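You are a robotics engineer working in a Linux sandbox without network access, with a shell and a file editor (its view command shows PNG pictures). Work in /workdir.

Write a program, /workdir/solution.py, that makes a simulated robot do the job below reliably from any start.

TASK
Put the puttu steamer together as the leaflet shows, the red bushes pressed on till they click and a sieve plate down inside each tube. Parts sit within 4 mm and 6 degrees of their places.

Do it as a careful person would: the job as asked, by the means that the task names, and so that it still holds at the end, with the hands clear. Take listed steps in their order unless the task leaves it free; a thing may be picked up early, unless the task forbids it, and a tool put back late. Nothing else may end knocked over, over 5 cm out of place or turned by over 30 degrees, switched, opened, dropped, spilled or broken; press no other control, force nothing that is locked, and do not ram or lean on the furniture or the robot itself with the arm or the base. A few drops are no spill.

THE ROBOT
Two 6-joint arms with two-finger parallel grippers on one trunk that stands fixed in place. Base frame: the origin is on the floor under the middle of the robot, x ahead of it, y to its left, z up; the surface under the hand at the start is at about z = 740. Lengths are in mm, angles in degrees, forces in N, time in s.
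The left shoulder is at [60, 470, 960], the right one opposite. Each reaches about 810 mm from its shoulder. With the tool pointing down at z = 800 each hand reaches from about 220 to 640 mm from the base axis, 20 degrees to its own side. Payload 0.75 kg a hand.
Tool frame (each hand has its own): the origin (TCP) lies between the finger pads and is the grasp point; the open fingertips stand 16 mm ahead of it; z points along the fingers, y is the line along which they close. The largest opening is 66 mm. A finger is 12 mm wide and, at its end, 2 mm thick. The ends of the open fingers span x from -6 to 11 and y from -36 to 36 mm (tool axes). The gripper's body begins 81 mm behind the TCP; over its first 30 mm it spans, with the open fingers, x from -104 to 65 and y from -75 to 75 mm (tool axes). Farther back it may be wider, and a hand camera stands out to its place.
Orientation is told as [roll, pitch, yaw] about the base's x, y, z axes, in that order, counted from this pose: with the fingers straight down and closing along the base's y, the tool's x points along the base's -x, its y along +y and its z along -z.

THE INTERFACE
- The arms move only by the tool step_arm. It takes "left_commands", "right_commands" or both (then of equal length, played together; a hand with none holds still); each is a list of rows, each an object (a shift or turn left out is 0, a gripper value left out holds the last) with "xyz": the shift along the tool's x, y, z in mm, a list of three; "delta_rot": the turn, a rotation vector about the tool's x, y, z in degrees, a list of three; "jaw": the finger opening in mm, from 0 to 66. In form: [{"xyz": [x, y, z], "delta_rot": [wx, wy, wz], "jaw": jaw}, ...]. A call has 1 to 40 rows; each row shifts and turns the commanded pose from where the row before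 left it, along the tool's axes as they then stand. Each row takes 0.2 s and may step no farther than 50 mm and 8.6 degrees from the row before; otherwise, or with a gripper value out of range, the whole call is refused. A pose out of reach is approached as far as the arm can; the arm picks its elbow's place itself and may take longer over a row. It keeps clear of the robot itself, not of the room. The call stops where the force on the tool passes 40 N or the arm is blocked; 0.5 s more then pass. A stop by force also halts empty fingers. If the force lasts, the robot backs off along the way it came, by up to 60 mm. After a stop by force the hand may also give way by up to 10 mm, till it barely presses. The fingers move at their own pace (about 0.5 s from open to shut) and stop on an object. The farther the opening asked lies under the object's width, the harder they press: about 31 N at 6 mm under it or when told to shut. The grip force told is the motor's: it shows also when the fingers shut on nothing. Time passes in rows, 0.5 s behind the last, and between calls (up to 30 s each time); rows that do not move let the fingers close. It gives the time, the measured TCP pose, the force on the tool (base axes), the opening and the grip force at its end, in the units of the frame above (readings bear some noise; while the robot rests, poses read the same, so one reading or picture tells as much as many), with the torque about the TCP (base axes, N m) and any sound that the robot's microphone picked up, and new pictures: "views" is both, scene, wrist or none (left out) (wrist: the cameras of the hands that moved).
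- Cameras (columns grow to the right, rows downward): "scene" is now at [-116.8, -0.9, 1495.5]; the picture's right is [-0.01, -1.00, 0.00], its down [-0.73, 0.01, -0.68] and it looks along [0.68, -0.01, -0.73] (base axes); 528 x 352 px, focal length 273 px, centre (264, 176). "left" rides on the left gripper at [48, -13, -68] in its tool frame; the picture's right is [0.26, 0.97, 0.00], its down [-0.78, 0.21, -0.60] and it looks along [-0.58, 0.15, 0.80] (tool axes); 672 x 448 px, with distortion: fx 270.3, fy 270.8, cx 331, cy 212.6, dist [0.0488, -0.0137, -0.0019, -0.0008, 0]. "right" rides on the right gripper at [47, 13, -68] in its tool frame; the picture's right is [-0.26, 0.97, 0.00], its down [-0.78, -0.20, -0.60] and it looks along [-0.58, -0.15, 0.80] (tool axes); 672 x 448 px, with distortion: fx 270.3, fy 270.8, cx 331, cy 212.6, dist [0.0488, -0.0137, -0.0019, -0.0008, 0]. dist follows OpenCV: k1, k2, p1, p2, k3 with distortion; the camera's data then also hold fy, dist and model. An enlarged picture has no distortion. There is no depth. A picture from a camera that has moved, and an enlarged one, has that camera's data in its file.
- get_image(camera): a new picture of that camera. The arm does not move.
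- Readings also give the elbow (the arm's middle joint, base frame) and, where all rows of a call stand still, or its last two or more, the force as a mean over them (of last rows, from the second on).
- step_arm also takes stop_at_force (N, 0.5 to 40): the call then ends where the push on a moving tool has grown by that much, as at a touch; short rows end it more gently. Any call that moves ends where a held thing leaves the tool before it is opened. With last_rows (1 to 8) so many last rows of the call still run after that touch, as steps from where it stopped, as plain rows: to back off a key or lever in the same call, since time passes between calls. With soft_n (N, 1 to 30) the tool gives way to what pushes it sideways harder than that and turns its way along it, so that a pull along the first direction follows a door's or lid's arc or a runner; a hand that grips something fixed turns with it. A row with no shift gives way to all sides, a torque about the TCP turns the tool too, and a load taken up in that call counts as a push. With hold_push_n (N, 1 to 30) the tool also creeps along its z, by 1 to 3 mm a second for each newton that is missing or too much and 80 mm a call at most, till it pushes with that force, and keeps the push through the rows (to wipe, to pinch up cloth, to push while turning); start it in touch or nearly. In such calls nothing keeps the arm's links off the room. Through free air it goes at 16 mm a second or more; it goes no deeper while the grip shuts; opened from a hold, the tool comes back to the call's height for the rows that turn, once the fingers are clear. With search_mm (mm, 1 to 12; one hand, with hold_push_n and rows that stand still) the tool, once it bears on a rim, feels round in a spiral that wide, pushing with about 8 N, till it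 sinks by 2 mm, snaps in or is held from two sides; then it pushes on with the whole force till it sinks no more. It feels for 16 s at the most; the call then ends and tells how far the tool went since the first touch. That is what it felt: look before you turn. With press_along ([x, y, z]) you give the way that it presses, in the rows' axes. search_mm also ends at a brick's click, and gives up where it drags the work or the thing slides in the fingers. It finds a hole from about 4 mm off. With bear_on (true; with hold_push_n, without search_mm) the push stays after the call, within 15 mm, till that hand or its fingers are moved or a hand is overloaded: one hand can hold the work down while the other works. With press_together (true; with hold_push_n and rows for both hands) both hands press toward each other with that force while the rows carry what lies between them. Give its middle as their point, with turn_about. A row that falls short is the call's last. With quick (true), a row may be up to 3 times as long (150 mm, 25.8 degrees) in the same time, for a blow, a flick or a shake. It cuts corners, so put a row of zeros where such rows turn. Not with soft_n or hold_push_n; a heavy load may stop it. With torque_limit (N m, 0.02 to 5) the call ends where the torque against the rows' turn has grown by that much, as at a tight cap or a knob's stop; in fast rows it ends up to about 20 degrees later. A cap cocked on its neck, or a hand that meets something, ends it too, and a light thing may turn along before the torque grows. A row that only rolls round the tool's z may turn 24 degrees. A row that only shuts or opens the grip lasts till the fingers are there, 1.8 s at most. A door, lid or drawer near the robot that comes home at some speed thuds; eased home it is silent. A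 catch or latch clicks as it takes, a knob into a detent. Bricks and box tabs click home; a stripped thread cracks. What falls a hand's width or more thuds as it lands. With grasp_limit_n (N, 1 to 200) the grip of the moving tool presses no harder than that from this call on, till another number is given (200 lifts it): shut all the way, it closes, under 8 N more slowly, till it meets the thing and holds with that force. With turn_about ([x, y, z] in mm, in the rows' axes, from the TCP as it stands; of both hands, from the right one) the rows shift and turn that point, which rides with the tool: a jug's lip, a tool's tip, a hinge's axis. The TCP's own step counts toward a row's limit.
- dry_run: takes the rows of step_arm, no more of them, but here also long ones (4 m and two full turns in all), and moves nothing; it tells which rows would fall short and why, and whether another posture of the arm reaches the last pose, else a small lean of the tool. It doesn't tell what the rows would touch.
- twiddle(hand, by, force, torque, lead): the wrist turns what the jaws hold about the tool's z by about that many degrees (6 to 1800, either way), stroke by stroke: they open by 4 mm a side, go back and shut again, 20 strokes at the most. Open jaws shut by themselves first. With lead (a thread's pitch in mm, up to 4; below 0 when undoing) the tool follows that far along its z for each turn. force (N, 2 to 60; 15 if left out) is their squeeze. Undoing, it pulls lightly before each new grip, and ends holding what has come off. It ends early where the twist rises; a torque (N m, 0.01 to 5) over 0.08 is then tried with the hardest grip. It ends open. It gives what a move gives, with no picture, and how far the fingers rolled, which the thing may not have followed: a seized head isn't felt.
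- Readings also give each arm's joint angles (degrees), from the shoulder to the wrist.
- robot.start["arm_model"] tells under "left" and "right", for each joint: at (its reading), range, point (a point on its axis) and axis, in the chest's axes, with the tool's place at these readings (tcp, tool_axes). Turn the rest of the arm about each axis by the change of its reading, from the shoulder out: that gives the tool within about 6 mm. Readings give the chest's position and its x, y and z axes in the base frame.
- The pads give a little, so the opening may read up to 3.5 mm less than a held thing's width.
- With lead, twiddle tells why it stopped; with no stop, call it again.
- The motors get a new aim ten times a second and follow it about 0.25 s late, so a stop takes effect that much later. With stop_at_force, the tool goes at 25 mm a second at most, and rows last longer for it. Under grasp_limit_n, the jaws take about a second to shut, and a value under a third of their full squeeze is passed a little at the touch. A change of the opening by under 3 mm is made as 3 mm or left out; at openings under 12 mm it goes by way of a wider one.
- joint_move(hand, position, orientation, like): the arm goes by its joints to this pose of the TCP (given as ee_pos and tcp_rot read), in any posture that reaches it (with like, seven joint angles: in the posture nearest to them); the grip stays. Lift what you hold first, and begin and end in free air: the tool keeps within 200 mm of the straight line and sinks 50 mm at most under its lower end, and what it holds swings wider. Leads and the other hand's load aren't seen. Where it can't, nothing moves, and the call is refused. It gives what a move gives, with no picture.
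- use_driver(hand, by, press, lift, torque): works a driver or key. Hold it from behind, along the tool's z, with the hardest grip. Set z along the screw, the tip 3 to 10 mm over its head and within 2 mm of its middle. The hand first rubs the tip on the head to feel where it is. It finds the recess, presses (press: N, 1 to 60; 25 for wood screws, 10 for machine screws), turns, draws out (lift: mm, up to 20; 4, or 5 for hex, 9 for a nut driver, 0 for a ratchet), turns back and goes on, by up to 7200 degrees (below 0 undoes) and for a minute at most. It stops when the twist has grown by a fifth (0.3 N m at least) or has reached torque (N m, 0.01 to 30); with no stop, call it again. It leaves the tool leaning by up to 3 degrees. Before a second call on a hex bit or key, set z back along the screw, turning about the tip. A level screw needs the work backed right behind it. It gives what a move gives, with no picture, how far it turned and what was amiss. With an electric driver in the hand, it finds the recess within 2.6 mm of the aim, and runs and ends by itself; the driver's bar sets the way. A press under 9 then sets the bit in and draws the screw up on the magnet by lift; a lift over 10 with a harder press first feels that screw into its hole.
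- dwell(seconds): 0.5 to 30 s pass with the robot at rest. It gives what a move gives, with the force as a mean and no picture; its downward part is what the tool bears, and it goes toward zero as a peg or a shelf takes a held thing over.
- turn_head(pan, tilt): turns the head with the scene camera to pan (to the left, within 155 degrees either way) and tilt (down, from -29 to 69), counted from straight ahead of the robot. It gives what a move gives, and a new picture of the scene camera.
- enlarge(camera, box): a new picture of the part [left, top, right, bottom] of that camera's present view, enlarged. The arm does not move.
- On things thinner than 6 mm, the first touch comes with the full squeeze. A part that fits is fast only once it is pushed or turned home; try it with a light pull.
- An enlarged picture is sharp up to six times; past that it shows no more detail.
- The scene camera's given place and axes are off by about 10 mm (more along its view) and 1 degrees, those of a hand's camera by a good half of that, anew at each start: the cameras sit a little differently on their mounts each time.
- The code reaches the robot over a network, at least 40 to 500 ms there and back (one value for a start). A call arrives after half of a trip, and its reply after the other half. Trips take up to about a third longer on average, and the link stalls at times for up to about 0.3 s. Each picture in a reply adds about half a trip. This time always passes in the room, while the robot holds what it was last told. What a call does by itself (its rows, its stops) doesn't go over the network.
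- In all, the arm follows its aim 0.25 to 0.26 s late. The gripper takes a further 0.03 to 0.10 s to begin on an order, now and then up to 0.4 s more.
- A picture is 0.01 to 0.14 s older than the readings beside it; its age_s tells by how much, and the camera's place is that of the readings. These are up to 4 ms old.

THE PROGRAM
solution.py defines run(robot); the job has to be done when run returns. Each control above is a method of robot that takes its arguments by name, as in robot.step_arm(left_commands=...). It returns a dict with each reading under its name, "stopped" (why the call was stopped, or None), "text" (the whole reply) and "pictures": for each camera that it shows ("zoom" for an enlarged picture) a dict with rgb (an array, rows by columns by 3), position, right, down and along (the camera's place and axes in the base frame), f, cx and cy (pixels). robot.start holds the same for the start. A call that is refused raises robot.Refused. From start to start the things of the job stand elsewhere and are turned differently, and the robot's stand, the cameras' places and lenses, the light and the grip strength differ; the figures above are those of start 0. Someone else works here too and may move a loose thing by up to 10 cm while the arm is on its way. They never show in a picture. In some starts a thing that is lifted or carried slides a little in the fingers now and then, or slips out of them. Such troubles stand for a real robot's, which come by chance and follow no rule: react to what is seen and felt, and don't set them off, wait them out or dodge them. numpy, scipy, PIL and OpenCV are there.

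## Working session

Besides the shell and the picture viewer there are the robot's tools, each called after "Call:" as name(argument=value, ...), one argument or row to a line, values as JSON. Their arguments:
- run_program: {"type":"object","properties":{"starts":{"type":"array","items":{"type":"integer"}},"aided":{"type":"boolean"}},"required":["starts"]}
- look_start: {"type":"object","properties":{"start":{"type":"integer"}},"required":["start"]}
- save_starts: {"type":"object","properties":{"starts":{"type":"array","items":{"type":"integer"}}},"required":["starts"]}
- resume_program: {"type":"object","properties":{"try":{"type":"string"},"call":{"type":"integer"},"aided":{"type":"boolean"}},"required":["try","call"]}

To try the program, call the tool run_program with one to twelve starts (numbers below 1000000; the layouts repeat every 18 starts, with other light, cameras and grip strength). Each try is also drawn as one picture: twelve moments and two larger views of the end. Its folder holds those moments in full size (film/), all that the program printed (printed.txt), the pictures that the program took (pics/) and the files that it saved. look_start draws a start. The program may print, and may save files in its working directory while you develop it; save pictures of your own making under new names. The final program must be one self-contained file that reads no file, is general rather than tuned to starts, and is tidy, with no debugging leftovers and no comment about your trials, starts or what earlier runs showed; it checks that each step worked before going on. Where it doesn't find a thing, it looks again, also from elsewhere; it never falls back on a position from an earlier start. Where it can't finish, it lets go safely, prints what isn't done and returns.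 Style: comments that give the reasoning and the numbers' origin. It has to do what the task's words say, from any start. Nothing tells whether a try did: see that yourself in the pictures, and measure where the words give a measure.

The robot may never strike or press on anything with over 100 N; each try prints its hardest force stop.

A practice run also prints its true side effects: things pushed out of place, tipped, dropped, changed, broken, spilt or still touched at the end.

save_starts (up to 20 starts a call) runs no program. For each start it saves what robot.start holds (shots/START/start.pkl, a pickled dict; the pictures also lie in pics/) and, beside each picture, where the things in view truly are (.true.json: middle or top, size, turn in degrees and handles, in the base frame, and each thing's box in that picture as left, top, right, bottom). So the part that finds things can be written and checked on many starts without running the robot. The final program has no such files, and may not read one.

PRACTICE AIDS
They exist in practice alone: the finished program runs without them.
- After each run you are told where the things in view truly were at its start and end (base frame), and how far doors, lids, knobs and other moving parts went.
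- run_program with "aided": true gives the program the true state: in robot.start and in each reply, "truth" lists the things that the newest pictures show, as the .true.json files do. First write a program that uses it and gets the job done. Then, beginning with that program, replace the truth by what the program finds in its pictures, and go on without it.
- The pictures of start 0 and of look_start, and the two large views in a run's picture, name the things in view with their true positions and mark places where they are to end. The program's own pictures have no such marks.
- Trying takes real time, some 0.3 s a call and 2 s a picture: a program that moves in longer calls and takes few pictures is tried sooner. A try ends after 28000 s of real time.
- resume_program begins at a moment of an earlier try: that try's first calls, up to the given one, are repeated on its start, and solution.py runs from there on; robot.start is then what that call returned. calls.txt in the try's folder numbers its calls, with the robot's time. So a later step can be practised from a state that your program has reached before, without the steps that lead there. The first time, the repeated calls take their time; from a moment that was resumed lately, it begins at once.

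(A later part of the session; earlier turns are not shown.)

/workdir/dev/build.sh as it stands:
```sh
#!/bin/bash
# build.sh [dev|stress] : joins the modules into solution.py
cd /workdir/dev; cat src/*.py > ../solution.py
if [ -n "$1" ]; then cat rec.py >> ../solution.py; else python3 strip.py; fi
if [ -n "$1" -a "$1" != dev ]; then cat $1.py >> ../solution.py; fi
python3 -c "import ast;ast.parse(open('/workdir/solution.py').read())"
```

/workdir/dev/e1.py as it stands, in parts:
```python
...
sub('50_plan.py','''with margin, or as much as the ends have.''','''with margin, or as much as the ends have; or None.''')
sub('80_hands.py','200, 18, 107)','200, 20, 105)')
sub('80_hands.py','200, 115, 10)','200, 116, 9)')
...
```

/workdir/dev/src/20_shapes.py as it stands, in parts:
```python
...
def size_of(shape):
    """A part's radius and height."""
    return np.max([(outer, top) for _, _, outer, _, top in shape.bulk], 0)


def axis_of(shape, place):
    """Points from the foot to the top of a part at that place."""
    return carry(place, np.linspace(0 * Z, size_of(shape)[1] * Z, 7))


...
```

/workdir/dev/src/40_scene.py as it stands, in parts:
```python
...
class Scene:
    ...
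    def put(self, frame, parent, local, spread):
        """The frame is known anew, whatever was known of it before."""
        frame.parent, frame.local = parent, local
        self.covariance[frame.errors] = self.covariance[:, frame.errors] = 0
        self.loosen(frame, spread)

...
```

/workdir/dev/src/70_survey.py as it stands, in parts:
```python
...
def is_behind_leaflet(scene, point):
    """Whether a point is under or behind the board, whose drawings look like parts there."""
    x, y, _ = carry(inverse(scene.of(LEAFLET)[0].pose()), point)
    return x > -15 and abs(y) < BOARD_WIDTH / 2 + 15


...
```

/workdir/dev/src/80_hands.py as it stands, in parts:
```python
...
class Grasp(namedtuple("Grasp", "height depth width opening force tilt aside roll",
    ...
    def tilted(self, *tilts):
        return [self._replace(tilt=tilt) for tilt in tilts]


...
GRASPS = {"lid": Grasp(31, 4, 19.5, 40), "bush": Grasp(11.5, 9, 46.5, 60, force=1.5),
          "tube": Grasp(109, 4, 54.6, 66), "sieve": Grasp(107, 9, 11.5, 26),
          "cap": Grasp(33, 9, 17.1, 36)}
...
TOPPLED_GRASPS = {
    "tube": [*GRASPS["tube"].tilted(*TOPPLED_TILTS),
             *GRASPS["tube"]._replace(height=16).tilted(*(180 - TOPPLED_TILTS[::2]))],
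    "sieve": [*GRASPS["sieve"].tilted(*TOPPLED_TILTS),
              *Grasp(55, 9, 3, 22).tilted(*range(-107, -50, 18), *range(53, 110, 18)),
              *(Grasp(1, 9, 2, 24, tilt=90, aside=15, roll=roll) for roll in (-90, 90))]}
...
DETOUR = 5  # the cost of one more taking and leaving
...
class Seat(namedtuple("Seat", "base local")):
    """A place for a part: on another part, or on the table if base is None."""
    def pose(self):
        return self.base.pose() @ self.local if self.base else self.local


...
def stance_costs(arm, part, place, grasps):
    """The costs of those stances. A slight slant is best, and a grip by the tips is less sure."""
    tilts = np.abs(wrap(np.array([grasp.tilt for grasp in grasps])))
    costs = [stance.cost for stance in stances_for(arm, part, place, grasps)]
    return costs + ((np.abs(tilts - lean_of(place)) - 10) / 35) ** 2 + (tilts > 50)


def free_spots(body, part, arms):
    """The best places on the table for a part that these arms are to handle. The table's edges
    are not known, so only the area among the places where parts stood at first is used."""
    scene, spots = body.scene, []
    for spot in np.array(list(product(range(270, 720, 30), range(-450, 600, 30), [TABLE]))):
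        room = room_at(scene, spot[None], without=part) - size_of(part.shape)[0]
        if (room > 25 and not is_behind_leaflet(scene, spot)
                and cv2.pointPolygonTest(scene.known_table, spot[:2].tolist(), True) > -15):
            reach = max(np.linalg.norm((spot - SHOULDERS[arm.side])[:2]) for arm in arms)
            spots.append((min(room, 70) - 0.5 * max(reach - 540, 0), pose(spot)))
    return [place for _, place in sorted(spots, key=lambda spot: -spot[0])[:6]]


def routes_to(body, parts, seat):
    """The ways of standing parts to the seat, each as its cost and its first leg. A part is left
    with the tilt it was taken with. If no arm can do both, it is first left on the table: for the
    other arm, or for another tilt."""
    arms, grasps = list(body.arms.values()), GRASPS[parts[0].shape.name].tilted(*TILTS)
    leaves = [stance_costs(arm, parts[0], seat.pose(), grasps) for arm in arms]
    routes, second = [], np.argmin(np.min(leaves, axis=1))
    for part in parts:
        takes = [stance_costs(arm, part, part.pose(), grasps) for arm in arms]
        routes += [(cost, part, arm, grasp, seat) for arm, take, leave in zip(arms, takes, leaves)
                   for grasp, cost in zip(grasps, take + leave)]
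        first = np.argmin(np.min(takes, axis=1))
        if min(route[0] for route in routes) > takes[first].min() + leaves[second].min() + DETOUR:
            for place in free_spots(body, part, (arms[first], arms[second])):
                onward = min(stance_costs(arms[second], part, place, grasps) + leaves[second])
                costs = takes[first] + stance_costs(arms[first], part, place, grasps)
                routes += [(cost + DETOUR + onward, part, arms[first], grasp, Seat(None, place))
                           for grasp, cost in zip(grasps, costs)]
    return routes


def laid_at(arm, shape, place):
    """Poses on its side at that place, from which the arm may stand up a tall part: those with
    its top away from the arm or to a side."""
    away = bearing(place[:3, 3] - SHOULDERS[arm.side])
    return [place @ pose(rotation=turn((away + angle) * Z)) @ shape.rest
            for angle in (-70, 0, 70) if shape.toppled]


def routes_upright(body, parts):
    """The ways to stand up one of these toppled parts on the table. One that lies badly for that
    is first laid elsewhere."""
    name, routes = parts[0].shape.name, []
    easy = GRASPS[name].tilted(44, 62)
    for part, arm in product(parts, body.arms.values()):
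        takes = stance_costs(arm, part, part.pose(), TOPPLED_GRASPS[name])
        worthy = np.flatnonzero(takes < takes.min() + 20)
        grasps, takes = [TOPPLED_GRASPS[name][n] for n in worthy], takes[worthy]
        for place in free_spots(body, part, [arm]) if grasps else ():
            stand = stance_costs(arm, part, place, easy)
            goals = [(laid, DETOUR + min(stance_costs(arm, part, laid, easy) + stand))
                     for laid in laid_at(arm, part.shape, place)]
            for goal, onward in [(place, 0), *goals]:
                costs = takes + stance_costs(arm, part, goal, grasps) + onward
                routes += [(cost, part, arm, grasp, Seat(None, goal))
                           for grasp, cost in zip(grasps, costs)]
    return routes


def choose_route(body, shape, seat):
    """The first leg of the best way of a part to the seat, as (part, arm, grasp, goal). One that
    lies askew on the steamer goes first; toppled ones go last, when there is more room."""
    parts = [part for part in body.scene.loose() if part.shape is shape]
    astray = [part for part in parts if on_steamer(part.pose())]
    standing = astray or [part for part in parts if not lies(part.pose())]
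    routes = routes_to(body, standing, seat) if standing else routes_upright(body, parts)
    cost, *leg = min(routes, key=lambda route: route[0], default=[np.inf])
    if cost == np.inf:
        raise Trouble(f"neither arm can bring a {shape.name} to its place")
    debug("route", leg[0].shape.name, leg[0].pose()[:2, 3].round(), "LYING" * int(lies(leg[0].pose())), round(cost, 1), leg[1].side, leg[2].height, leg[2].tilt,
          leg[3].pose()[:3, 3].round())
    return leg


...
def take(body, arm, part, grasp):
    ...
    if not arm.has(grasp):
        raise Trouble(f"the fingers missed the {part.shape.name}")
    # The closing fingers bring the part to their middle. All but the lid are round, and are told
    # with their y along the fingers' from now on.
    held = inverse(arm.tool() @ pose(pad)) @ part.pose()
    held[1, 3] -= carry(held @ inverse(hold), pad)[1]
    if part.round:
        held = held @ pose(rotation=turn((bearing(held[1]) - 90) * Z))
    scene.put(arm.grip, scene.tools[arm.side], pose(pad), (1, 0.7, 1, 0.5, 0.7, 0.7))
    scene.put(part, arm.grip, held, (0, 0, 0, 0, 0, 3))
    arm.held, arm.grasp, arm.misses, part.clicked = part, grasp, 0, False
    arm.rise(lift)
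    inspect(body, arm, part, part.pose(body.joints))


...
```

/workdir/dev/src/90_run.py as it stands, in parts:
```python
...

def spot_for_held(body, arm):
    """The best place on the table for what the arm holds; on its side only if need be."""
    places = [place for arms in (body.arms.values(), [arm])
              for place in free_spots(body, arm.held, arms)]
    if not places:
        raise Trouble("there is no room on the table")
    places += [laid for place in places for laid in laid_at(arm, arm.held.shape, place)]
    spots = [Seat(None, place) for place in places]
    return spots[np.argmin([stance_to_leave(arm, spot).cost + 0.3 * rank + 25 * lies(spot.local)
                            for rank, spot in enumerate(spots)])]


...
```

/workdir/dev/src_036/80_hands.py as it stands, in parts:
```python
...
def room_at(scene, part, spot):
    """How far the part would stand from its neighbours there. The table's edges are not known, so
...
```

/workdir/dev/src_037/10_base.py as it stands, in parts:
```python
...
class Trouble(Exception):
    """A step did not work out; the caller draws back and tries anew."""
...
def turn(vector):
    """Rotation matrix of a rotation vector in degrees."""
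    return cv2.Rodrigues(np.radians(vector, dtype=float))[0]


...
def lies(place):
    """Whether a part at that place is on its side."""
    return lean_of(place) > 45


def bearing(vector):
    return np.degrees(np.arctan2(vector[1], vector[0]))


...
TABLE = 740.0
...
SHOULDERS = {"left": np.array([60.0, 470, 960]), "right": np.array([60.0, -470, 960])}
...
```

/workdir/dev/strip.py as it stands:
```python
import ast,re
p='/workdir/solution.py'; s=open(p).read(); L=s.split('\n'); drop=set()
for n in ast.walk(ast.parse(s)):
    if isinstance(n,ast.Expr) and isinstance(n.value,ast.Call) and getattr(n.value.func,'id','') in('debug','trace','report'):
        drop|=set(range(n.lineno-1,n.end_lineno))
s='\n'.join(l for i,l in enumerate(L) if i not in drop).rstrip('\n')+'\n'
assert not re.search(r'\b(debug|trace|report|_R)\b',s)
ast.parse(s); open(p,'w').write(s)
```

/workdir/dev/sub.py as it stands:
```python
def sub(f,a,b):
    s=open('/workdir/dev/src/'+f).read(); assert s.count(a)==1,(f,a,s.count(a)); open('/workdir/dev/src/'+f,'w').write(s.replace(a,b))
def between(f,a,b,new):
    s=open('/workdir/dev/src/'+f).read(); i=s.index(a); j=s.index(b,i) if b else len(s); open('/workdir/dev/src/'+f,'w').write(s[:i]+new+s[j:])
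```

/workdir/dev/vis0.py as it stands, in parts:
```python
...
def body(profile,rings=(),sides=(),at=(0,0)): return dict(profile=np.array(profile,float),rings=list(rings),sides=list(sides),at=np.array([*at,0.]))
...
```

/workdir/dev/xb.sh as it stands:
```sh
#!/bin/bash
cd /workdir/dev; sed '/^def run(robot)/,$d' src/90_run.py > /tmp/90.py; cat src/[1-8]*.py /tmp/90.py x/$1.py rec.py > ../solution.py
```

```bash
cd /workdir/dev; cp -r src src_038; python3 - <<'E'
exec(open('sub.py').read())
between('80_hands.py','def free_spots(','def routes_to(','''def free_spots(body, part, arms, laid=False):
    """The best places on the table for a part that these arms are to handle. If it is laid on its
    side, its top points away from the first arm or across, which suits standing it up. The table's
    edges are not known, so only the area among the places where parts stood at first is used."""
    scene, shape, spots = body.scene, part.shape, []
    for spot, angle in product(product(range(270, 720, 30), range(-450, 600, 30), [TABLE]),
                               (-70, 0, 70) if laid else [0]):
        offsets = np.array([spot - SHOULDERS[arm.side] for arm in arms])[:, :2]
        place = pose(spot)
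        if laid:
            place = pose(spot, turn((bearing(offsets[0]) + angle) * Z)) @ shape.rest
        axis = axis_of(shape, place)
        room = room_at(scene, axis, without=part) - size_of(shape)[0]
        if room > 25 and all(cv2.pointPolygonTest(scene.known_table, end[:2].tolist(), True) > -15
                             and not is_behind_leaflet(scene, end) for end in axis[[0, -1]]):
            reach = np.linalg.norm(offsets, axis=1).max()
            spots.append((min(room, 70) - 0.5 * max(reach - 540, 0), place))
    return [place for _, place in sorted(spots, key=lambda spot: -spot[0])[:18 if laid else 6]]


''')
between('80_hands.py','def laid_at(','def choose_route(','''def routes_upright(body, parts):
    """The ways to stand up one of these toppled parts on the table. One that lies badly for that
    is first laid elsewhere."""
    name, routes = parts[0].shape.name, []
    easy = GRASPS[name].tilted(44, 62)
    for part, arm in product(parts, body.arms.values()):
        takes = stance_costs(arm, part, part.pose(), TOPPLED_GRASPS[name])
        worthy = np.flatnonzero(takes < takes.min() + 20)
        grasps, takes = [TOPPLED_GRASPS[name][n] for n in worthy], takes[worthy]
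        upright = free_spots(body, part, [arm])
        if not (grasps and upright):
            continue
        stand = np.min([stance_costs(arm, part, place, easy) for place in upright], axis=0)
        goals = [(place, 0) for place in upright]
        goals += [(place, DETOUR + min(stance_costs(arm, part, place, easy) + stand))
                  for place in free_spots(body, part, [arm], laid=True)]
        for place, onward in goals:
            costs = takes + stance_costs(arm, part, place, grasps) + onward
            routes += [(cost, part, arm, grasp, Seat(None, place))
                       for grasp, cost in zip(grasps, costs)]
    return routes


''')
between('90_run.py','def spot_for_held(','    spots = [Seat(None','''def spot_for_held(body, arm):
    """The best place on the table for what the arm holds; on its side only if need be."""
    places = free_spots(body, arm.held, body.arms.values()) + free_spots(body, arm.held, [arm])
    if arm.held.shape.toppled:
        places += free_spots(body, arm.held, [arm], laid=True)
    if not places:
        raise Trouble("there is no room on the table")
''')
sub('80_hands.py','''    scene.put(arm.grip, scene.tools[arm.side], pose(pad), (1, 0.7, 1, 0.5, 0.7, 0.7))
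''','''    sag = 5 if lies(part.pose()) else 0.7  # held by one end, a lying part swings down a little
    scene.put(arm.grip, scene.tools[arm.side], pose(pad), (1, 0.7, 1, 0.5, sag, 0.7))
''')
E
OMP_NUM_THREADS=1 timeout 500 python3 x/right2.py 0 036_start9 2>&1 | cut -c1-200 > /tmp/r0.txt & OMP_NUM_THREADS=1 timeout 500 python3 x/right2.py 1 037_start17 2>&1 | cut -c1-200 > /tmp/r1.txt; wait; cat /tmp/r0.txt /tmp/r1.txt | tr -d "'"
```

```text
9 tube [320.  84.] at 229 axis -132 -> (r, 16, 100, LAY) {16: 10} cpu 20
9 tube [567. 237.] at 15 axis -9 -> (l, 109, 98, LAY) {109: 11, 16: 13} cpu 16
9 tube [479.  52.] at 293 axis 36 -> (l, 109, 107, LAY) {109: 13, 16: 18} cpu 13
9 tube [299. 103.] at 218 axis 44 -> (r, 109, -44, ) {109: 5} cpu 36
9 sieve [298. 164.] at 196 axis 141 -> (r, 55, 71, ) {55: 12, 1: 19} cpu 23
9 sieve [468.  84.] at 294 axis 67 -> (r, 1, 90, LAY) {55: 22, 1: 18} cpu 13
9 sieve [498.  98.] at 309 axis 63 -> (l, 107, 89, ) {107: 159} cpu 4
9 sieve [400.  61.] at 263 axis 161 -> (l, 1, 90, LAY) {55: 20, 1: 19} cpu 14
9 sieve [483. 122.] at 311 axis -116 -> (r, 55, -71, LAY) {55: 478} cpu 4
9 sieve [374. 335.] at 108 axis 44 -> (l, 55, -53, ) {107: 27, 55: 17, 1: 19} cpu 19
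9 sieve [563. 224.] at 10 axis 35 -> (l, 55, -53, ) {107: 27, 55: 10} cpu 17
9 sieve [347.  68.] at 241 axis -8 -> (l, 55, -53, ) {107: 12, 55: 6} cpu 44
17 tube [440. 239.] at 52 axis -70 -> (l, 109, 71, ) {109: 8} cpu 20
17 tube [303. 284.] at 112 axis 40 -> (l, 109, -107, LAY) {109: 12, 16: 18} cpu 24
17 tube [287. 278.] at 119 axis 165 -> (l, 16, 287, LAY) {109: 15, 16: 12} cpu 18
17 tube [315. 276.] at 109 axis 54 -> (l, 109, -107, LAY) {109: 12} cpu 21
17 sieve [421. 205.] at 48 axis 97 -> (l, 1, 90, LAY) {1: 20} cpu 7
17 sieve [406. 283.] at 73 axis 21 -> (l, 55, -53, ) {107: 13, 55: 6, 1: 26} cpu 38
17 sieve [461. 115.] at 346 axis -85 -> (r, 107, 53, ) {1: 26, 107: 13} cpu 11
17 sieve [275. 116.] at 195 axis -95 -> None {} cpu 2
17 sieve [427. 243.] at 58 axis -69 -> (l, 55, 53, ) {107: 14, 55: 13, 1: 20} cpu 26
17 sieve [291.  78.] at 221 axis 110 -> (l, 1, 90, LAY) {1: 248} cpu 9
17 sieve [500. 174.] at 14 axis 176 -> (l, 1, 90, LAY) {55: 20, 1: 20} cpu 11
17 sieve [240. 171.] at 165 axis -143 -> (l, 55, 71, ) {55: 28} cpu 9
```

```bash
cd /workdir/dev; ./build.sh dev; awk 'length>100' src/*.py | grep -v debug; df -h /workdir | tail -1; du -sh ../runs
```

```text
/dev/vda        252G   21G   61G  26% /
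20G	../runs
```

Call:
run_program(
  starts=[102,105,106,108,109,111,112,115],
  aided=true,
)

```text
start 102: the program ran to its end; ended at 1797 s after 1344 calls; force stops 0; side effects: none; picture: runs/039_start102/film.png
truly, at the start (base frame, mm): steamer pot middle [450.0, 28.0, 780.0], turned -83.0 degrees; nozzle lid middle [477.0, 270.0, 762.0], turned 80.0 degrees; puttu tube middle [627.0, -152.0, 803.0], turned 161.0 degrees; sieve plate middle [450.0, -132.0, 797.0], turned -121.0 degrees; vented cap middle [292.0, -399.0, 760.0], turned 169.0 degrees; puttu tube middle [277.0, 14.0, 803.0], turned -143.0 degrees; sieve plate middle [624.0, -281.0, 797.0], turned -178.0 degrees; vented cap middle [263.0, -145.0, 760.0], turned -146.0 degrees; puttu tube middle [389.0, -483.0, 803.0], turned 129.0 degrees; sieve plate middle [423.0, -261.0, 797.0], turned 134.0 degrees; vented cap middle [594.0, -363.0, 760.0], turned -84.0 degrees; rubber bush middle [235.0, 112.0, 747.0], turned -94.0 degrees; rubber bush middle [331.0, 212.0, 747.0], turned -72.0 degrees; rubber bush middle [286.0, 380.0, 747.0], turned -177.0 degrees; leaflet middle [718.0, 186.0, 873.0], turned -86.0 degrees
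truly, at the end (base frame, mm): steamer pot middle [450.0, 28.0, 780.0], turned -84.0 degrees; nozzle lid middle [450.0, 27.0, 834.0], turned 34.0 degrees; puttu tube middle [430.0, -15.0, 886.0], turned 172.0 degrees; vented cap middle [424.0, 66.0, 960.0], turned 110.0 degrees; puttu tube middle [497.0, 29.0, 886.0], turned -82.0 degrees; vented cap middle [497.0, 30.0, 960.0], turned -86.0 degrees; puttu tube middle [424.0, 66.0, 886.0], turned -81.0 degrees; vented cap middle [431.0, -16.0, 960.0], turned -10.0 degrees
the left arm stopped: stopped in row 1 (left hand): the held thing left the tool; the commanded pose is now the measured one
the steamer is put together
cpu 202 calls 1344 MB 278

start 105: the program ran to its end; ended at 1620 s after 1393 calls; force stops 0; side effects: none; picture: runs/039_start105/film.png
truly, at the start (base frame, mm): steamer pot middle [450.0, 82.0, 780.0], turned 5.0 degrees; nozzle lid middle [433.0, 335.0, 762.0], turned -165.0 degrees; puttu tube middle [634.0, -302.0, 803.0], turned 34.0 degrees; sieve plate middle [383.0, -120.0, 797.0], turned -60.0 degrees; vented cap middle [255.0, 168.0, 760.0], turned 170.0 degrees; puttu tube middle [525.0, -113.0, 803.0], turned 113.0 degrees; sieve plate middle [396.0, -323.0, 797.0], turned 80.0 degrees; vented cap middle [274.0, -158.0, 760.0], turned 157.0 degrees; puttu tube middle [534.0, -250.0, 803.0], turned -39.0 degrees; sieve plate middle [395.0, -209.0, 797.0], turned -47.0 degrees; vented cap middle [300.0, -315.0, 760.0], turned -175.0 degrees; rubber bush middle [244.0, 46.0, 747.0], turned -11.0 degrees; rubber bush middle [242.0, 334.0, 747.0], turned -94.0 degrees; rubber bush middle [267.0, 409.0, 747.0], turned 69.0 degrees
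truly, at the end (base frame, mm): steamer pot middle [450.0, 83.0, 780.0], turned 5.0 degrees; nozzle lid middle [450.0, 84.0, 834.0], turned 171.0 degrees; puttu tube middle [495.0, 100.0, 886.0], turned 19.0 degrees; vented cap middle [494.0, 100.0, 960.0], turned -101.0 degrees; puttu tube middle [443.0, 37.0, 886.0], turned 174.0 degrees; vented cap middle [443.0, 37.0, 960.0], turned -158.0 degrees; puttu tube middle [414.0, 113.0, 886.0], turned 7.0 degrees; vented cap middle [414.0, 113.0, 960.0], turned 126.0 degrees
the pot is not where it was
the sieve stays 6 mm over its place
the steamer is put together
cpu 229 calls 1393 MB 284

start 106: the program ran to its end; ended at 1942 s after 1526 calls; force stops 0; side effects: none; picture: runs/039_start106/film.png
truly, at the start (base frame, mm): steamer pot middle [499.0, 77.0, 780.0], turned -88.0 degrees; nozzle lid middle [542.0, 323.0, 762.0], turned -108.0 degrees; puttu tube middle [536.0, -117.0, 803.0], turned -77.0 degrees; sieve plate middle [538.0, -314.0, 797.0], turned 76.0 degrees; vented cap middle [317.0, -21.0, 760.0], turned 174.0 degrees; puttu tube middle [431.0, -226.0, 803.0], turned 87.0 degrees; sieve plate middle [349.0, -293.0, 797.0], turned 99.0 degrees; vented cap middle [412.0, -102.0, 760.0], turned -71.0 degrees; puttu tube middle [548.0, -232.0, 803.0], turned -67.0 degrees; sieve plate middle [693.0, -274.0, 797.0], turned 66.0 degrees; vented cap middle [296.0, -400.0, 760.0], turned 179.0 degrees; rubber bush middle [338.0, 87.0, 747.0], turned -93.0 degrees; rubber bush middle [413.0, 498.0, 747.0], turned 47.0 degrees; rubber bush middle [367.0, 353.0, 747.0], turned -41.0 degrees
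truly, at the end (base frame, mm): steamer pot middle [499.0, 77.0, 780.0], turned -88.0 degrees; nozzle lid middle [498.0, 77.0, 834.0], turned -152.0 degrees; puttu tube middle [521.0, 36.0, 886.0], turned -17.0 degrees; vented cap middle [523.0, 117.0, 960.0], turned -111.0 degrees; puttu tube middle [524.0, 116.0, 886.0], turned 147.0 degrees; vented cap middle [520.0, 36.0, 960.0], turned -71.0 degrees; puttu tube middle [451.0, 79.0, 886.0], turned -23.0 degrees; vented cap middle [450.0, 80.0, 960.0], turned 119.0 degrees
the steamer is put together
cpu 277 calls 1526 MB 277

start 108: the program ran to its end; ended at 1321 s after 1186 calls; force stops 0; side effects: none; picture: runs/039_start108/film.png
truly, at the start (base frame, mm): steamer pot middle [428.0, -15.0, 780.0], turned -97.0 degrees; nozzle lid middle [437.0, 246.0, 762.0], turned -6.0 degrees; puttu tube middle [633.0, -431.0, 803.0], turned -139.0 degrees; sieve plate middle [602.0, -108.0, 797.0], turned -65.0 degrees; vented cap middle [423.0, -475.0, 760.0], turned -76.0 degrees; puttu tube middle [489.0, -278.0, 803.0], turned 39.0 degrees; sieve plate middle [398.0, -309.0, 797.0], turned 66.0 degrees; vented cap middle [434.0, -185.0, 760.0], turned -171.0 degrees; puttu tube middle [308.0, -447.0, 803.0], turned -180.0 degrees; sieve plate middle [260.0, -289.0, 797.0], turned 99.0 degrees; vented cap middle [251.0, -46.0, 760.0], turned 167.0 degrees; rubber bush middle [230.0, 175.0, 747.0], turned -178.0 degrees; rubber bush middle [265.0, 52.0, 747.0], turned 95.0 degrees; rubber bush middle [267.0, 408.0, 747.0], turned 168.0 degrees
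truly, at the end (base frame, mm): steamer pot middle [428.0, -15.0, 780.0], turned -97.0 degrees; nozzle lid middle [428.0, -16.0, 834.0], turned -81.0 degrees; puttu tube middle [475.0, -9.0, 886.0], turned -109.0 degrees; sieve plate middle [476.0, -8.0, 901.0], turned -64.0 degrees; vented cap middle [398.0, 21.0, 960.0], turned -89.0 degrees; puttu tube middle [411.0, -59.0, 886.0], turned 55.0 degrees; vented cap middle [475.0, -9.0, 960.0], turned 145.0 degrees; puttu tube middle [399.0, 21.0, 886.0], turned 152.0 degrees; sieve plate middle [399.0, 21.0, 901.0], turned 18.0 degrees; vented cap middle [410.0, -59.0, 960.0], turned 106.0 degrees; rubber bush middle [411.0, -60.0, 832.0], turned -118.0 degrees; rubber bush middle [474.0, -8.0, 832.0], turned 4.0 degrees; rubber bush middle [398.0, 21.0, 832.0], turned -102.0 degrees
the steamer is put together
cpu 157 calls 1186 MB 281

start 109: the program ran to its end; ended at 1775 s after 1334 calls; force stops 0; side effects: none; picture: runs/039_start109/film.png
truly, at the start (base frame, mm): steamer pot middle [416.0, 87.0, 780.0], turned 179.0 degrees; nozzle lid middle [498.0, 375.0, 762.0], turned -68.0 degrees; puttu tube middle [495.0, -125.0, 803.0], turned 176.0 degrees; sieve plate middle [628.0, -74.0, 797.0], turned -87.0 degrees; vented cap middle [264.0, -11.0, 760.0], turned -108.0 degrees; puttu tube middle [615.0, 14.0, 803.0], turned -100.0 degrees; sieve plate middle [431.0, -208.0, 797.0], turned -53.0 degrees; vented cap middle [279.0, -148.0, 760.0], turned -103.0 degrees; puttu tube middle [588.0, -250.0, 803.0], turned -6.0 degrees; sieve plate middle [509.0, -309.0, 797.0], turned -171.0 degrees; vented cap middle [232.0, -293.0, 760.0], turned -88.0 degrees; rubber bush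 middle [275.0, 173.0, 747.0], turned -57.0 degrees; rubber bush middle [323.0, 321.0, 747.0], turned -83.0 degrees; rubber bush middle [277.0, 433.0, 747.0], turned -81.0 degrees
truly, at the end (base frame, mm): steamer pot middle [416.0, 87.0, 780.0], turned 179.0 degrees; nozzle lid middle [416.0, 87.0, 834.0], turned -99.0 degrees; puttu tube middle [400.0, 131.0, 886.0], turned -139.0 degrees; sieve plate middle [387.0, 51.0, 901.0], turned -57.0 degrees; vented cap middle [464.0, 81.0, 960.0], turned -18.0 degrees; puttu tube middle [387.0, 50.0, 886.0], turned -40.0 degrees; vented cap middle [400.0, 131.0, 960.0], turned -58.0 degrees; puttu tube middle [463.0, 80.0, 886.0], turned 70.0 degrees; vented cap middle [387.0, 50.0, 960.0], turned -178.0 degrees
the cap is not where it was
the steamer is put together
cpu 199 calls 1334 MB 277

start 111: the program ran to its end; ended at 1880 s after 1306 calls; force stops 0; side effects: none; picture: runs/039_start111/film.png
truly, at the start (base frame, mm): steamer pot middle [380.0, 67.0, 780.0], turned 101.0 degrees; nozzle lid middle [430.0, 333.0, 762.0], turned -21.0 degrees; puttu tube middle [617.0, -10.0, 803.0], turned -162.0 degrees; sieve plate middle [453.0, -354.0, 797.0], turned 4.0 degrees; vented cap middle [495.0, -149.0, 760.0], turned -166.0 degrees; puttu tube middle [387.0, -157.0, 803.0], turned -150.0 degrees; sieve plate middle [322.0, -258.0, 797.0], turned -27.0 degrees; vented cap middle [513.0, -263.0, 760.0], turned -19.0 degrees; puttu tube middle [717.0, -130.0, 803.0], turned 32.0 degrees; sieve plate middle [257.0, -379.0, 797.0], turned 4.0 degrees; vented cap middle [343.0, -403.0, 760.0], turned -23.0 degrees; rubber bush middle [272.0, 220.0, 747.0], turned 8.0 degrees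; rubber bush middle [273.0, 294.0, 747.0], turned 105.0 degrees; rubber bush middle [236.0, 405.0, 747.0], turned 24.0 degrees
truly, at the end (base frame, mm): steamer pot middle [380.0, 67.0, 780.0], turned 101.0 degrees; nozzle lid middle [379.0, 66.0, 834.0], turned -51.0 degrees; puttu tube middle [387.0, 20.0, 886.0], turned -118.0 degrees; sieve plate middle [418.0, 96.0, 901.0], turned 63.0 degrees; vented cap middle [386.0, 20.0, 960.0], turned 179.0 degrees; puttu tube middle [417.0, 96.0, 886.0], turned -75.0 degrees; sieve plate middle [388.0, 20.0, 901.0], turned -81.0 degrees; vented cap middle [416.0, 95.0, 960.0], turned -49.0 degrees; puttu tube middle [335.0, 83.0, 886.0], turned 32.0 degrees; sieve plate middle [336.0, 84.0, 901.0], turned 155.0 degrees; vented cap middle [335.0, 83.0, 960.0], turned 112.0 degrees
the cap is not where it was
the steamer is put together
cpu 201 calls 1306 MB 281

start 112: the program ran to its end; ended at 1660 s after 1242 calls; force stops 0; side effects: none; picture: runs/039_start112/film.png
truly, at the start (base frame, mm): steamer pot middle [348.0, 40.0, 780.0], turned -179.0 degrees; nozzle lid middle [466.0, 278.0, 762.0], turned -71.0 degrees; puttu tube middle [601.0, -253.0, 803.0], turned -70.0 degrees; sieve plate middle [440.0, -106.0, 797.0], turned -160.0 degrees; vented cap middle [321.0, -119.0, 760.0], turned -66.0 degrees; puttu tube middle [692.0, -279.0, 803.0], turned -76.0 degrees; sieve plate middle [332.0, -352.0, 797.0], turned 153.0 degrees; vented cap middle [396.0, -267.0, 760.0], turned 98.0 degrees; puttu tube middle [532.0, -114.0, 803.0], turned -160.0 degrees; sieve plate middle [486.0, -275.0, 797.0], turned 34.0 degrees; vented cap middle [255.0, -228.0, 760.0], turned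 170.0 degrees; rubber bush middle [540.0, 13.0, 747.0], turned 80.0 degrees; rubber bush middle [276.0, 348.0, 747.0], turned 148.0 degrees; rubber bush middle [444.0, 475.0, 747.0], turned -127.0 degrees; leaflet middle [747.0, 184.0, 873.0], turned -73.0 degrees
truly, at the end (base frame, mm): steamer pot middle [348.0, 40.0, 780.0], turned -179.0 degrees; nozzle lid middle [347.0, 40.0, 834.0], turned -101.0 degrees; puttu tube middle [332.0, 85.0, 886.0], turned -55.0 degrees; vented cap middle [393.0, 32.0, 960.0], turned -33.0 degrees; puttu tube middle [316.0, 5.0, 886.0], turned -76.0 degrees; vented cap middle [332.0, 86.0, 960.0], turned -158.0 degrees; puttu tube middle [393.0, 32.0, 886.0], turned -130.0 degrees; vented cap middle [316.0, 5.0, 960.0], turned 140.0 degrees
the right arm stopped: out of reach
the right arm stopped: stopped in row 1 (right hand): the held thing left the tool; the commanded pose is now the measured one
the steamer is put together
cpu 165 calls 1242 MB 276

start 115: the program ran to its end; ended at 1489 s after 1255 calls; force stops 0; side effects: none; picture: runs/039_start115/film.png
truly, at the start (base frame, mm): steamer pot middle [370.0, 33.0, 780.0], turned -84.0 degrees; nozzle lid middle [347.0, 251.0, 762.0], turned 90.0 degrees; puttu tube middle [457.0, -132.0, 803.0], turned -94.0 degrees; sieve plate middle [358.0, -358.0, 797.0], turned -68.0 degrees; vented cap middle [226.0, -142.0, 760.0], turned 26.0 degrees; puttu tube middle [455.0, -210.0, 803.0], turned -90.0 degrees; sieve plate middle [651.0, -167.0, 797.0], turned -161.0 degrees; vented cap middle [269.0, -252.0, 760.0], turned -173.0 degrees; puttu tube middle [493.0, -312.0, 803.0], turned -27.0 degrees; sieve plate middle [379.0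, -151.0, 797.0], turned -172.0 degrees; vented cap middle [549.0, -149.0, 760.0], turned -106.0 degrees; rubber bush middle [248.0, 425.0, 747.0], turned -9.0 degrees; rubber bush middle [392.0, 431.0, 747.0], turned 100.0 degrees; leaflet middle [689.0, 160.0, 873.0], turned -98.0 degrees
truly, at the end (base frame, mm): steamer pot middle [370.0, 33.0, 780.0], turned -84.0 degrees; nozzle lid middle [371.0, 33.0, 834.0], turned 74.0 degrees; puttu tube middle [326.0, 46.0, 886.0], turned -94.0 degrees; sieve plate middle [384.0, -12.0, 901.0], turned 51.0 degrees; vented cap middle [384.0, -13.0, 960.0], turned -48.0 degrees; puttu tube middle [384.0, -12.0, 886.0], turned -88.0 degrees; sieve plate middle [326.0, 47.0, 901.0], turned -115.0 degrees; vented cap middle [325.0, 45.0, 960.0], turned 112.0 degrees; puttu tube middle [406.0, 67.0, 886.0], turned -43.0 degrees; sieve plate middle [406.0, 66.0, 901.0], turned 176.0 degrees; vented cap middle [405.0, 67.0, 960.0], turned -121.0 degrees
the steamer is put together
cpu 198 calls 1255 MB 279
```

```bash
cd /workdir/runs; for s in 102 105 106 108 109 111 112 115; do echo "== $s"; grep -B4 -A7 "TROUBLE" 039_start$s/debug.txt | grep -v "^--" | cut -c1-170 | grep "TROUBLE\|route\|detect\|at seat\|rests\|>>\|pot moved\|unseen"; grep "sits sieve" 039_start$s/debug.txt | tail -3 | cut -c1-60 | tr '\n' ' '; echo; done
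```

```text
== 102
[297] >> stopped in row 1 (left hand): the held thing left the tool; the commanded pose is now the measured one
[297] TROUBLE the left arm stopped: stopped in row 1 (left hand): the held thing left the tool; the commanded pose is now the measured one
[314] detect scene bush 0.99 [340. 202.] False
[314] route bush [340. 201.]  8.4 left 11.5 19 [433. -24. 823.]
[1343] sits sieve [ 1.03 -0.36  0.18] 0.1 [1343] sits sieve [ 0.61 -0.56  0.33] 0.1 [1343] sits sieve [-0.52 -0.69  0.23] 0.1 
== 105
[143] TROUBLE the pot is not where it was
[166] at seat? lid 0.9845201238390093 [1.98 2.59 0.5 ] 0.6288165001403577
[171] route bush [243.  43.]  6.0 left 11.5 6 [494.  94. 825.]
[1058] rests at 5.5
[1058] TROUBLE the sieve stays 6 mm over its place
[1084] rests at 1.4
[1095] route sieve [271.  -0.]  1.2 left 107 15 [413. 107. 844.]
[1392] sits sieve [0.55 0.15 0.21] 0.1 [1392] sits sieve [-0.28 -1.09  0.34] 0.1 [1392] sits sieve [-0.42 -0.42  0.3 ] 0.1 
== 106
[1525] sits sieve [-0.31 -0.51  0.09] 0.0 [1525] sits sieve [0.72 0.49 0.38] 0.1 [1525] sits sieve [ 0.54 -0.59  0.23] 0.1 
== 108
[1185] sits sieve [ 1.01 -0.28  0.18] 0.1 [1185] sits sieve [ 0.48 -0.38  0.15] 0.1 [1185] sits sieve [ 0.62 -0.24  0.06] 0.1 
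== 109
[1087] route cap [265. -15.]  0.9 left 33 19 [465.  76. 940.]
[1110] TROUBLE the cap is not where it was
[1126] detect scene cap 1.0 [240. -66.] False
[1126] route cap [241. -66.]  1.1 left 33 19 [465.  76. 940.]
[1333] sits sieve [ 0.37 -0.48  0.09] 0.1 [1333] sits sieve [-0.06  0.07  0.09] 0.0 [1333] sits sieve [ 0.04  0.91 -0.06] 0.1 
== 111
[1069] route cap [ 485. -148.]  2.7 right 33 43 [408.  97. 939.]
[1088] TROUBLE the cap is not where it was
[1104] detect scene cap 0.92 [ 534. -186.] False
[1104] route cap [ 504. -262.]  2.7 right 33 43 [408.  97. 939.]
[1305] sits sieve [ 0.74 -0.61  0.28] 0.1 [1305] sits sieve [ 0.74 -1.13  0.34] 0.1 [1305] sits sieve [0.63 0.44 0.03] 0.1 
== 112
[973] rests at 3.6
[974] >> right hand out of reach, approached as far as the arm can: row 1 (row 1: the arm can't take that pose from this posture; short by 0.0 mm and 3.0 degrees)
[974] TROUBLE the right arm stopped: out of reach
[987] route cap [ 314. -121.]  1.5 right 33 25 [387.  31. 940.]
[1018] >> stopped in row 1 (right hand): the held thing left the tool; the commanded pose is now the measured one
[1018] TROUBLE the right arm stopped: stopped in row 1 (right hand): the held thing left the tool; the commanded pose is now the measured one
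[1035] detect scene cap 0.99 [ 320. -120.] False
[1035] route cap [ 319. -121.]  1.6 right 33 25 [387.  31. 940.]
[1241] sits sieve [0.82 0.41 0.09] 0.1 [1241] sits sieve [ 1.01 -0.1   0.13] 0.1 [1241] sits sieve [0.17 0.81 0.01] 0.1 
== 115
[1254] sits sieve [0.67 0.53 0.16] 0.1 [1254] sits sieve [-0.27 -0.49 -0.  ] 0.0 [1254] sits sieve [ 0.63 -0.3   0.37] 0.1 
```

```bash
cd /workdir/runs; awk -F'[][]' '$2>=95 && $2<=172 || $2>=1020 && $2<=1085' 039_start105/debug.txt | cut -c1-220; echo; awk -F'[][]' '$2>=1045 && $2<=1060' 039_start105/track.txt | cut -c1-120; echo; awk -F'[][]' '$2>=940 && $2<=987' 039_start112/debug.txt | cut -c1-200; awk -F'[][]' '$2>=966 && $2<=980' 039_start112/track.txt | cut -c1-120; sed -n 1,3p 039_start105/calls.txt | cut -c1-200; grep -c . 039_start105/calls.txt; ls 039_start105 | grep -v fit
```

```text
[100] route lid [434. 329.]  0.5 left 31 6 [448.  77. 812.]
[106] fit23 lid err[ 2.7 -1.  -0.4] true tilt 0 foot [740.0, 784.0] lean 0.1 z 739.6 | *lid:0.92/368
[119] fit24 lid err[ 2.7 -1.  -0.3] true tilt 0 foot [740.0, 784.0] lean 0.1 z 739.6 | *lid:0.92/136
[129] width 19.4 off [ 0.35 -1.1  -0.03]
[138] fit25 lid err[ 2.  -0.9 -0.2] true tilt 0 foot [784.0, 828.0] lean 0.2 z 783.8 | leaflet:0.40/10 *lid:0.76/222
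[143] fit26 lid err[-0.1 -5.4 53.8] true tilt 1 foot [812.0, 858.0] lean 1.2 z 866.7 | tube:0.06/81 tube:0.02/43 *lid:0.04/249 pot:0.30/65 tube:0.03/30
[143] TROUBLE the pot is not where it was
[166] at seat? lid 0.9845201238390093 [1.98 2.59 0.5 ] 0.6288165001403577
[166] sits lid [1.98 2.59 0.5 ] 0.6
[171] fit32 lid err[ 0.6 -0.7 -0.6] true tilt 1 foot [812.0, 858.0] lean 0.3 z 812.4 | leaflet:0.47/54 *lid:0.95/328
[171] sits lid [1.73 2.37 0.44] 0.2
[171] route bush [243.  43.]  6.0 left 11.5 6 [494.  94. 825.]
[1024] fit90 sieve err[-1.3  2.3  0.8] true tilt 0 foot [740.0, 854.0] lean 0.1 z 739.9 | *sieve:0.92/72
[1031] width 11.6 off [ 0.68  0.62 -0.36]
[1040] fit91 sieve err[-0.8  2.   0.7] true tilt 1 foot [784.0, 899.0] lean 0.6 z 783.8 | *sieve:0.99/127
[1045] fit92 sieve err[1.  3.3 0.4] true tilt 1 foot [786.0, 900.0] lean 0.5 z 785.5 | *sieve:0.98/131
[1058] rests at 5.5
[1058] TROUBLE the sieve stays 6 mm over its place
[1069] fit93 sieve err[1.3 3.7 2.8] true tilt 1 foot [785.0, 901.0] lean 0.6 z 787.9 | *sieve:0.94/131 tube:0.30/10
[1084] rests at 1.4

[1046]    z=774.2 e [-0.5 -1.9 -2.8] droop [ 0.12 -1.06 -0.61  0.09  0.14  0.24] F 2.7 w 11.6
[1047]    z=766.4 e [-1.1 -1.3 -0. ] droop [ 0.08 -1.15 -0.45  0.01 -0.14  0.3 ] F 2.2 w 11.6
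[1048]    z=760.9 e [-1.1  0.  -1.4] droop [ 0.13 -1.06 -0.77 -0.01  0.13  0.11] F 0.9 w 11.6
[1049]    z=757.0 e [-0.4  0.2 -0.3] droop [ 0.13 -1.11 -0.72 -0.02  0.04  0.14] F -0.3 w 11.6
[1050]    z=754.3 e [ 0.9  0.8 -0.8] droop [ 0.11 -1.13 -0.79  0.09  0.25  0.16] F 0.0 w 11.6
[1051]    z=752.3 e [-1.8 -0.8 -0.5] droop [ 0.12 -1.17 -0.8  -0.03  0.03  0.11] F 0.2 w 11.6
[1052]    z=750.3 e [0.2 0.5 1.1] droop [ 0.12 -1.18 -0.68  0.02 -0.11  0.13] F 1.4 w 11.6
[1053]    z=748.3 e [ 0.9  0.5 -0.6] droop [ 0.12 -1.26 -0.63  0.06 -0.04  0.17] F 0.3 w 11.6
[1054]    z=746.3 e [ 0.1 -1.  -0.1] droop [ 0.12 -1.27 -0.66 -0.12  0.01  0.3 ] F 0.8 w 11.6
[1055]    z=743.8 e [1.8 0.3 2.3] droop [ 0.11 -1.19 -0.63 -0.1   0.03  0.27] F 3.6 w 11.6
[1056]    z=741.3 e [ 4.2 -0.1  4.5] droop [ 0.09 -1.07 -0.54 -0.07  0.09  0.24] F 9.9 w 11.6
[1057]    z=741.3 e [3.9 0.  4.5] droop [ 0.08 -0.93 -0.49 -0.02  0.17  0.21] F 10.3 w 11.6
[1058]    z=741.3 e [2.1 0.2 4.2] droop [ 0.07 -0.78 -0.45  0.04  0.16  0.17] F 11.0 w 11.6
[1060]    z=866.0 e [ 0.3  0.2 -1.5] droop [ 0.1  -0.96 -0.31 -0.02  0.07  0.19] F -2.8 w 11.6

[973] rests at 3.6
[974] >> right hand out of reach, approached as far as the arm can: row 1 (row 1: the arm can't take that pose from this posture; short by 0.0 mm and 3.0 degrees)
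[974] TROUBLE the right arm stopped: out of reach
[987] fit83 sieve err[ 1.2 -0.9  0.4] true tilt 0 foot [844.0, 958.0] lean 0.1 z 844.4 | *sieve:1.00/13
[987] sits sieve [ 0.16  0.69 -0.04] 0.1
[987] route cap [ 314. -121.]  1.5 right 33 25 [387.  31. 940.]
[966]    z=859.4 e [ 0.2 -0.4  0.9] droop [-0.03 -1.03 -0.73 -0.03  0.29  0.01] F 2.7 w 11.4
[967]    z=853.4 e [-0.4  0.1 -0.1] droop [ 0.   -0.97 -0.84 -0.11  0.38  0.11] F 2.5 w 11.4
[968]    z=850.4 e [ 0.3  0.2 -0.1] droop [ 0.03 -0.99 -0.84 -0.17  0.38  0.15] F 2.3 w 11.4
[969]    z=847.9 e [0.1 0.2 2. ] droop [ 0.06 -1.02 -0.69 -0.22  0.2   0.19] F 1.4 w 11.4
[970]    z=845.4 e [0.5 0.3 2.8] droop [ 0.06 -0.97 -0.58 -0.22  0.08  0.17] F 7.6 w 11.4
[971]    z=842.9 e [3.  0.3 5.3] droop [ 0.07 -0.89 -0.41 -0.24  0.03  0.2 ] F 11.0 w 11.4
[972]    z=842.9 e [4.9 0.4 5.5] droop [ 0.05 -0.77 -0.33 -0.17  0.22  0.13] F 15.0 w 11.4
[973]    z=842.9 e [ 4.1 -0.5  5.1] droop [ 0.05 -0.63 -0.29 -0.2   0.39  0.09] F 13.9 w 11.4
[978]    z=967.1 e [-2.6  0.3 -4.3] droop [ 0.05 -0.75 -0.46 -0.13  0.14  0.08] F -2.5 w 41.6
[979]    z=971.1 e [-1.3  0.  -3.9] droop [ 0.03 -0.97 -0.43 -0.07 -0.15  0.09] F -3.2 w 41.6
[980]    z=979.1 e [-0.3 -0.7 -6.2] droop [ 0.02 -1.3  -0.54 -0.12 -0.07  0.05] F -3.3 w 41.6
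1 1.3 s turn_head
2 2.3 s joint_move
3 6.1 s step_arm
1393
calls.txt
debug.txt
film
film.png
log.pkl
pics
printed.txt
replies.txt
solution.py
track.txt
```

```bash
cd /workdir && ls dev dev/src && cat dev/build.sh && wc -l dev/src/*.py && ls -d /workdir/* | head -80
```

```text
dev:
G.pkl
base.py
brief.py
build.sh
cal.py
cal2.py
cams0.pkl
cams3.pkl
cams6.pkl
deck.py
e1.py
edgestat.py
fing.py
fing2.py
fr.py
fr2.py
geo0.py
geo1.py
geo2.py
grip.py
k1.py
k2.py
k3.py
kin0.py
lying.pkl
lying2.pkl
mont.py
moves.py
off.py
plant.py
plot.py
pnp.py
rec.py
show.py
sieves.pkl
slide.py
src
src_025
src_028
src_034
src_036
src_037
src_038
stress.py
strip.py
sub.py
t1.py
t2.py
t3.py
t4.py
topple.py
tr.py
trk.py
tune.py
vis0.py
x
xb.sh

dev/src:
10_base.py
20_shapes.py
30_view.py
40_scene.py
50_plan.py
60_arm.py
70_survey.py
80_hands.py
90_run.py
#!/bin/bash
# build.sh [dev|stress] : joins the modules into solution.py
cd /workdir/dev; cat src/*.py > ../solution.py
if [ -n "$1" ]; then cat rec.py >> ../solution.py; else python3 strip.py; fi
if [ -n "$1" -a "$1" != dev ]; then cat $1.py >> ../solution.py; fi
python3 -c "import ast;ast.parse(open('/workdir/solution.py').read())"
  168 dev/src/10_base.py
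  172 dev/src/20_shapes.py
  133 dev/src/30_view.py
  323 dev/src/40_scene.py
  156 dev/src/50_plan.py
  266 dev/src/60_arm.py
  145 dev/src/70_survey.py
  395 dev/src/80_hands.py
  210 dev/src/90_run.py
 1968 total
/workdir/dev
/workdir/pics
/workdir/runs
/workdir/shots
/workdir/solution.py
/workdir/start0
```

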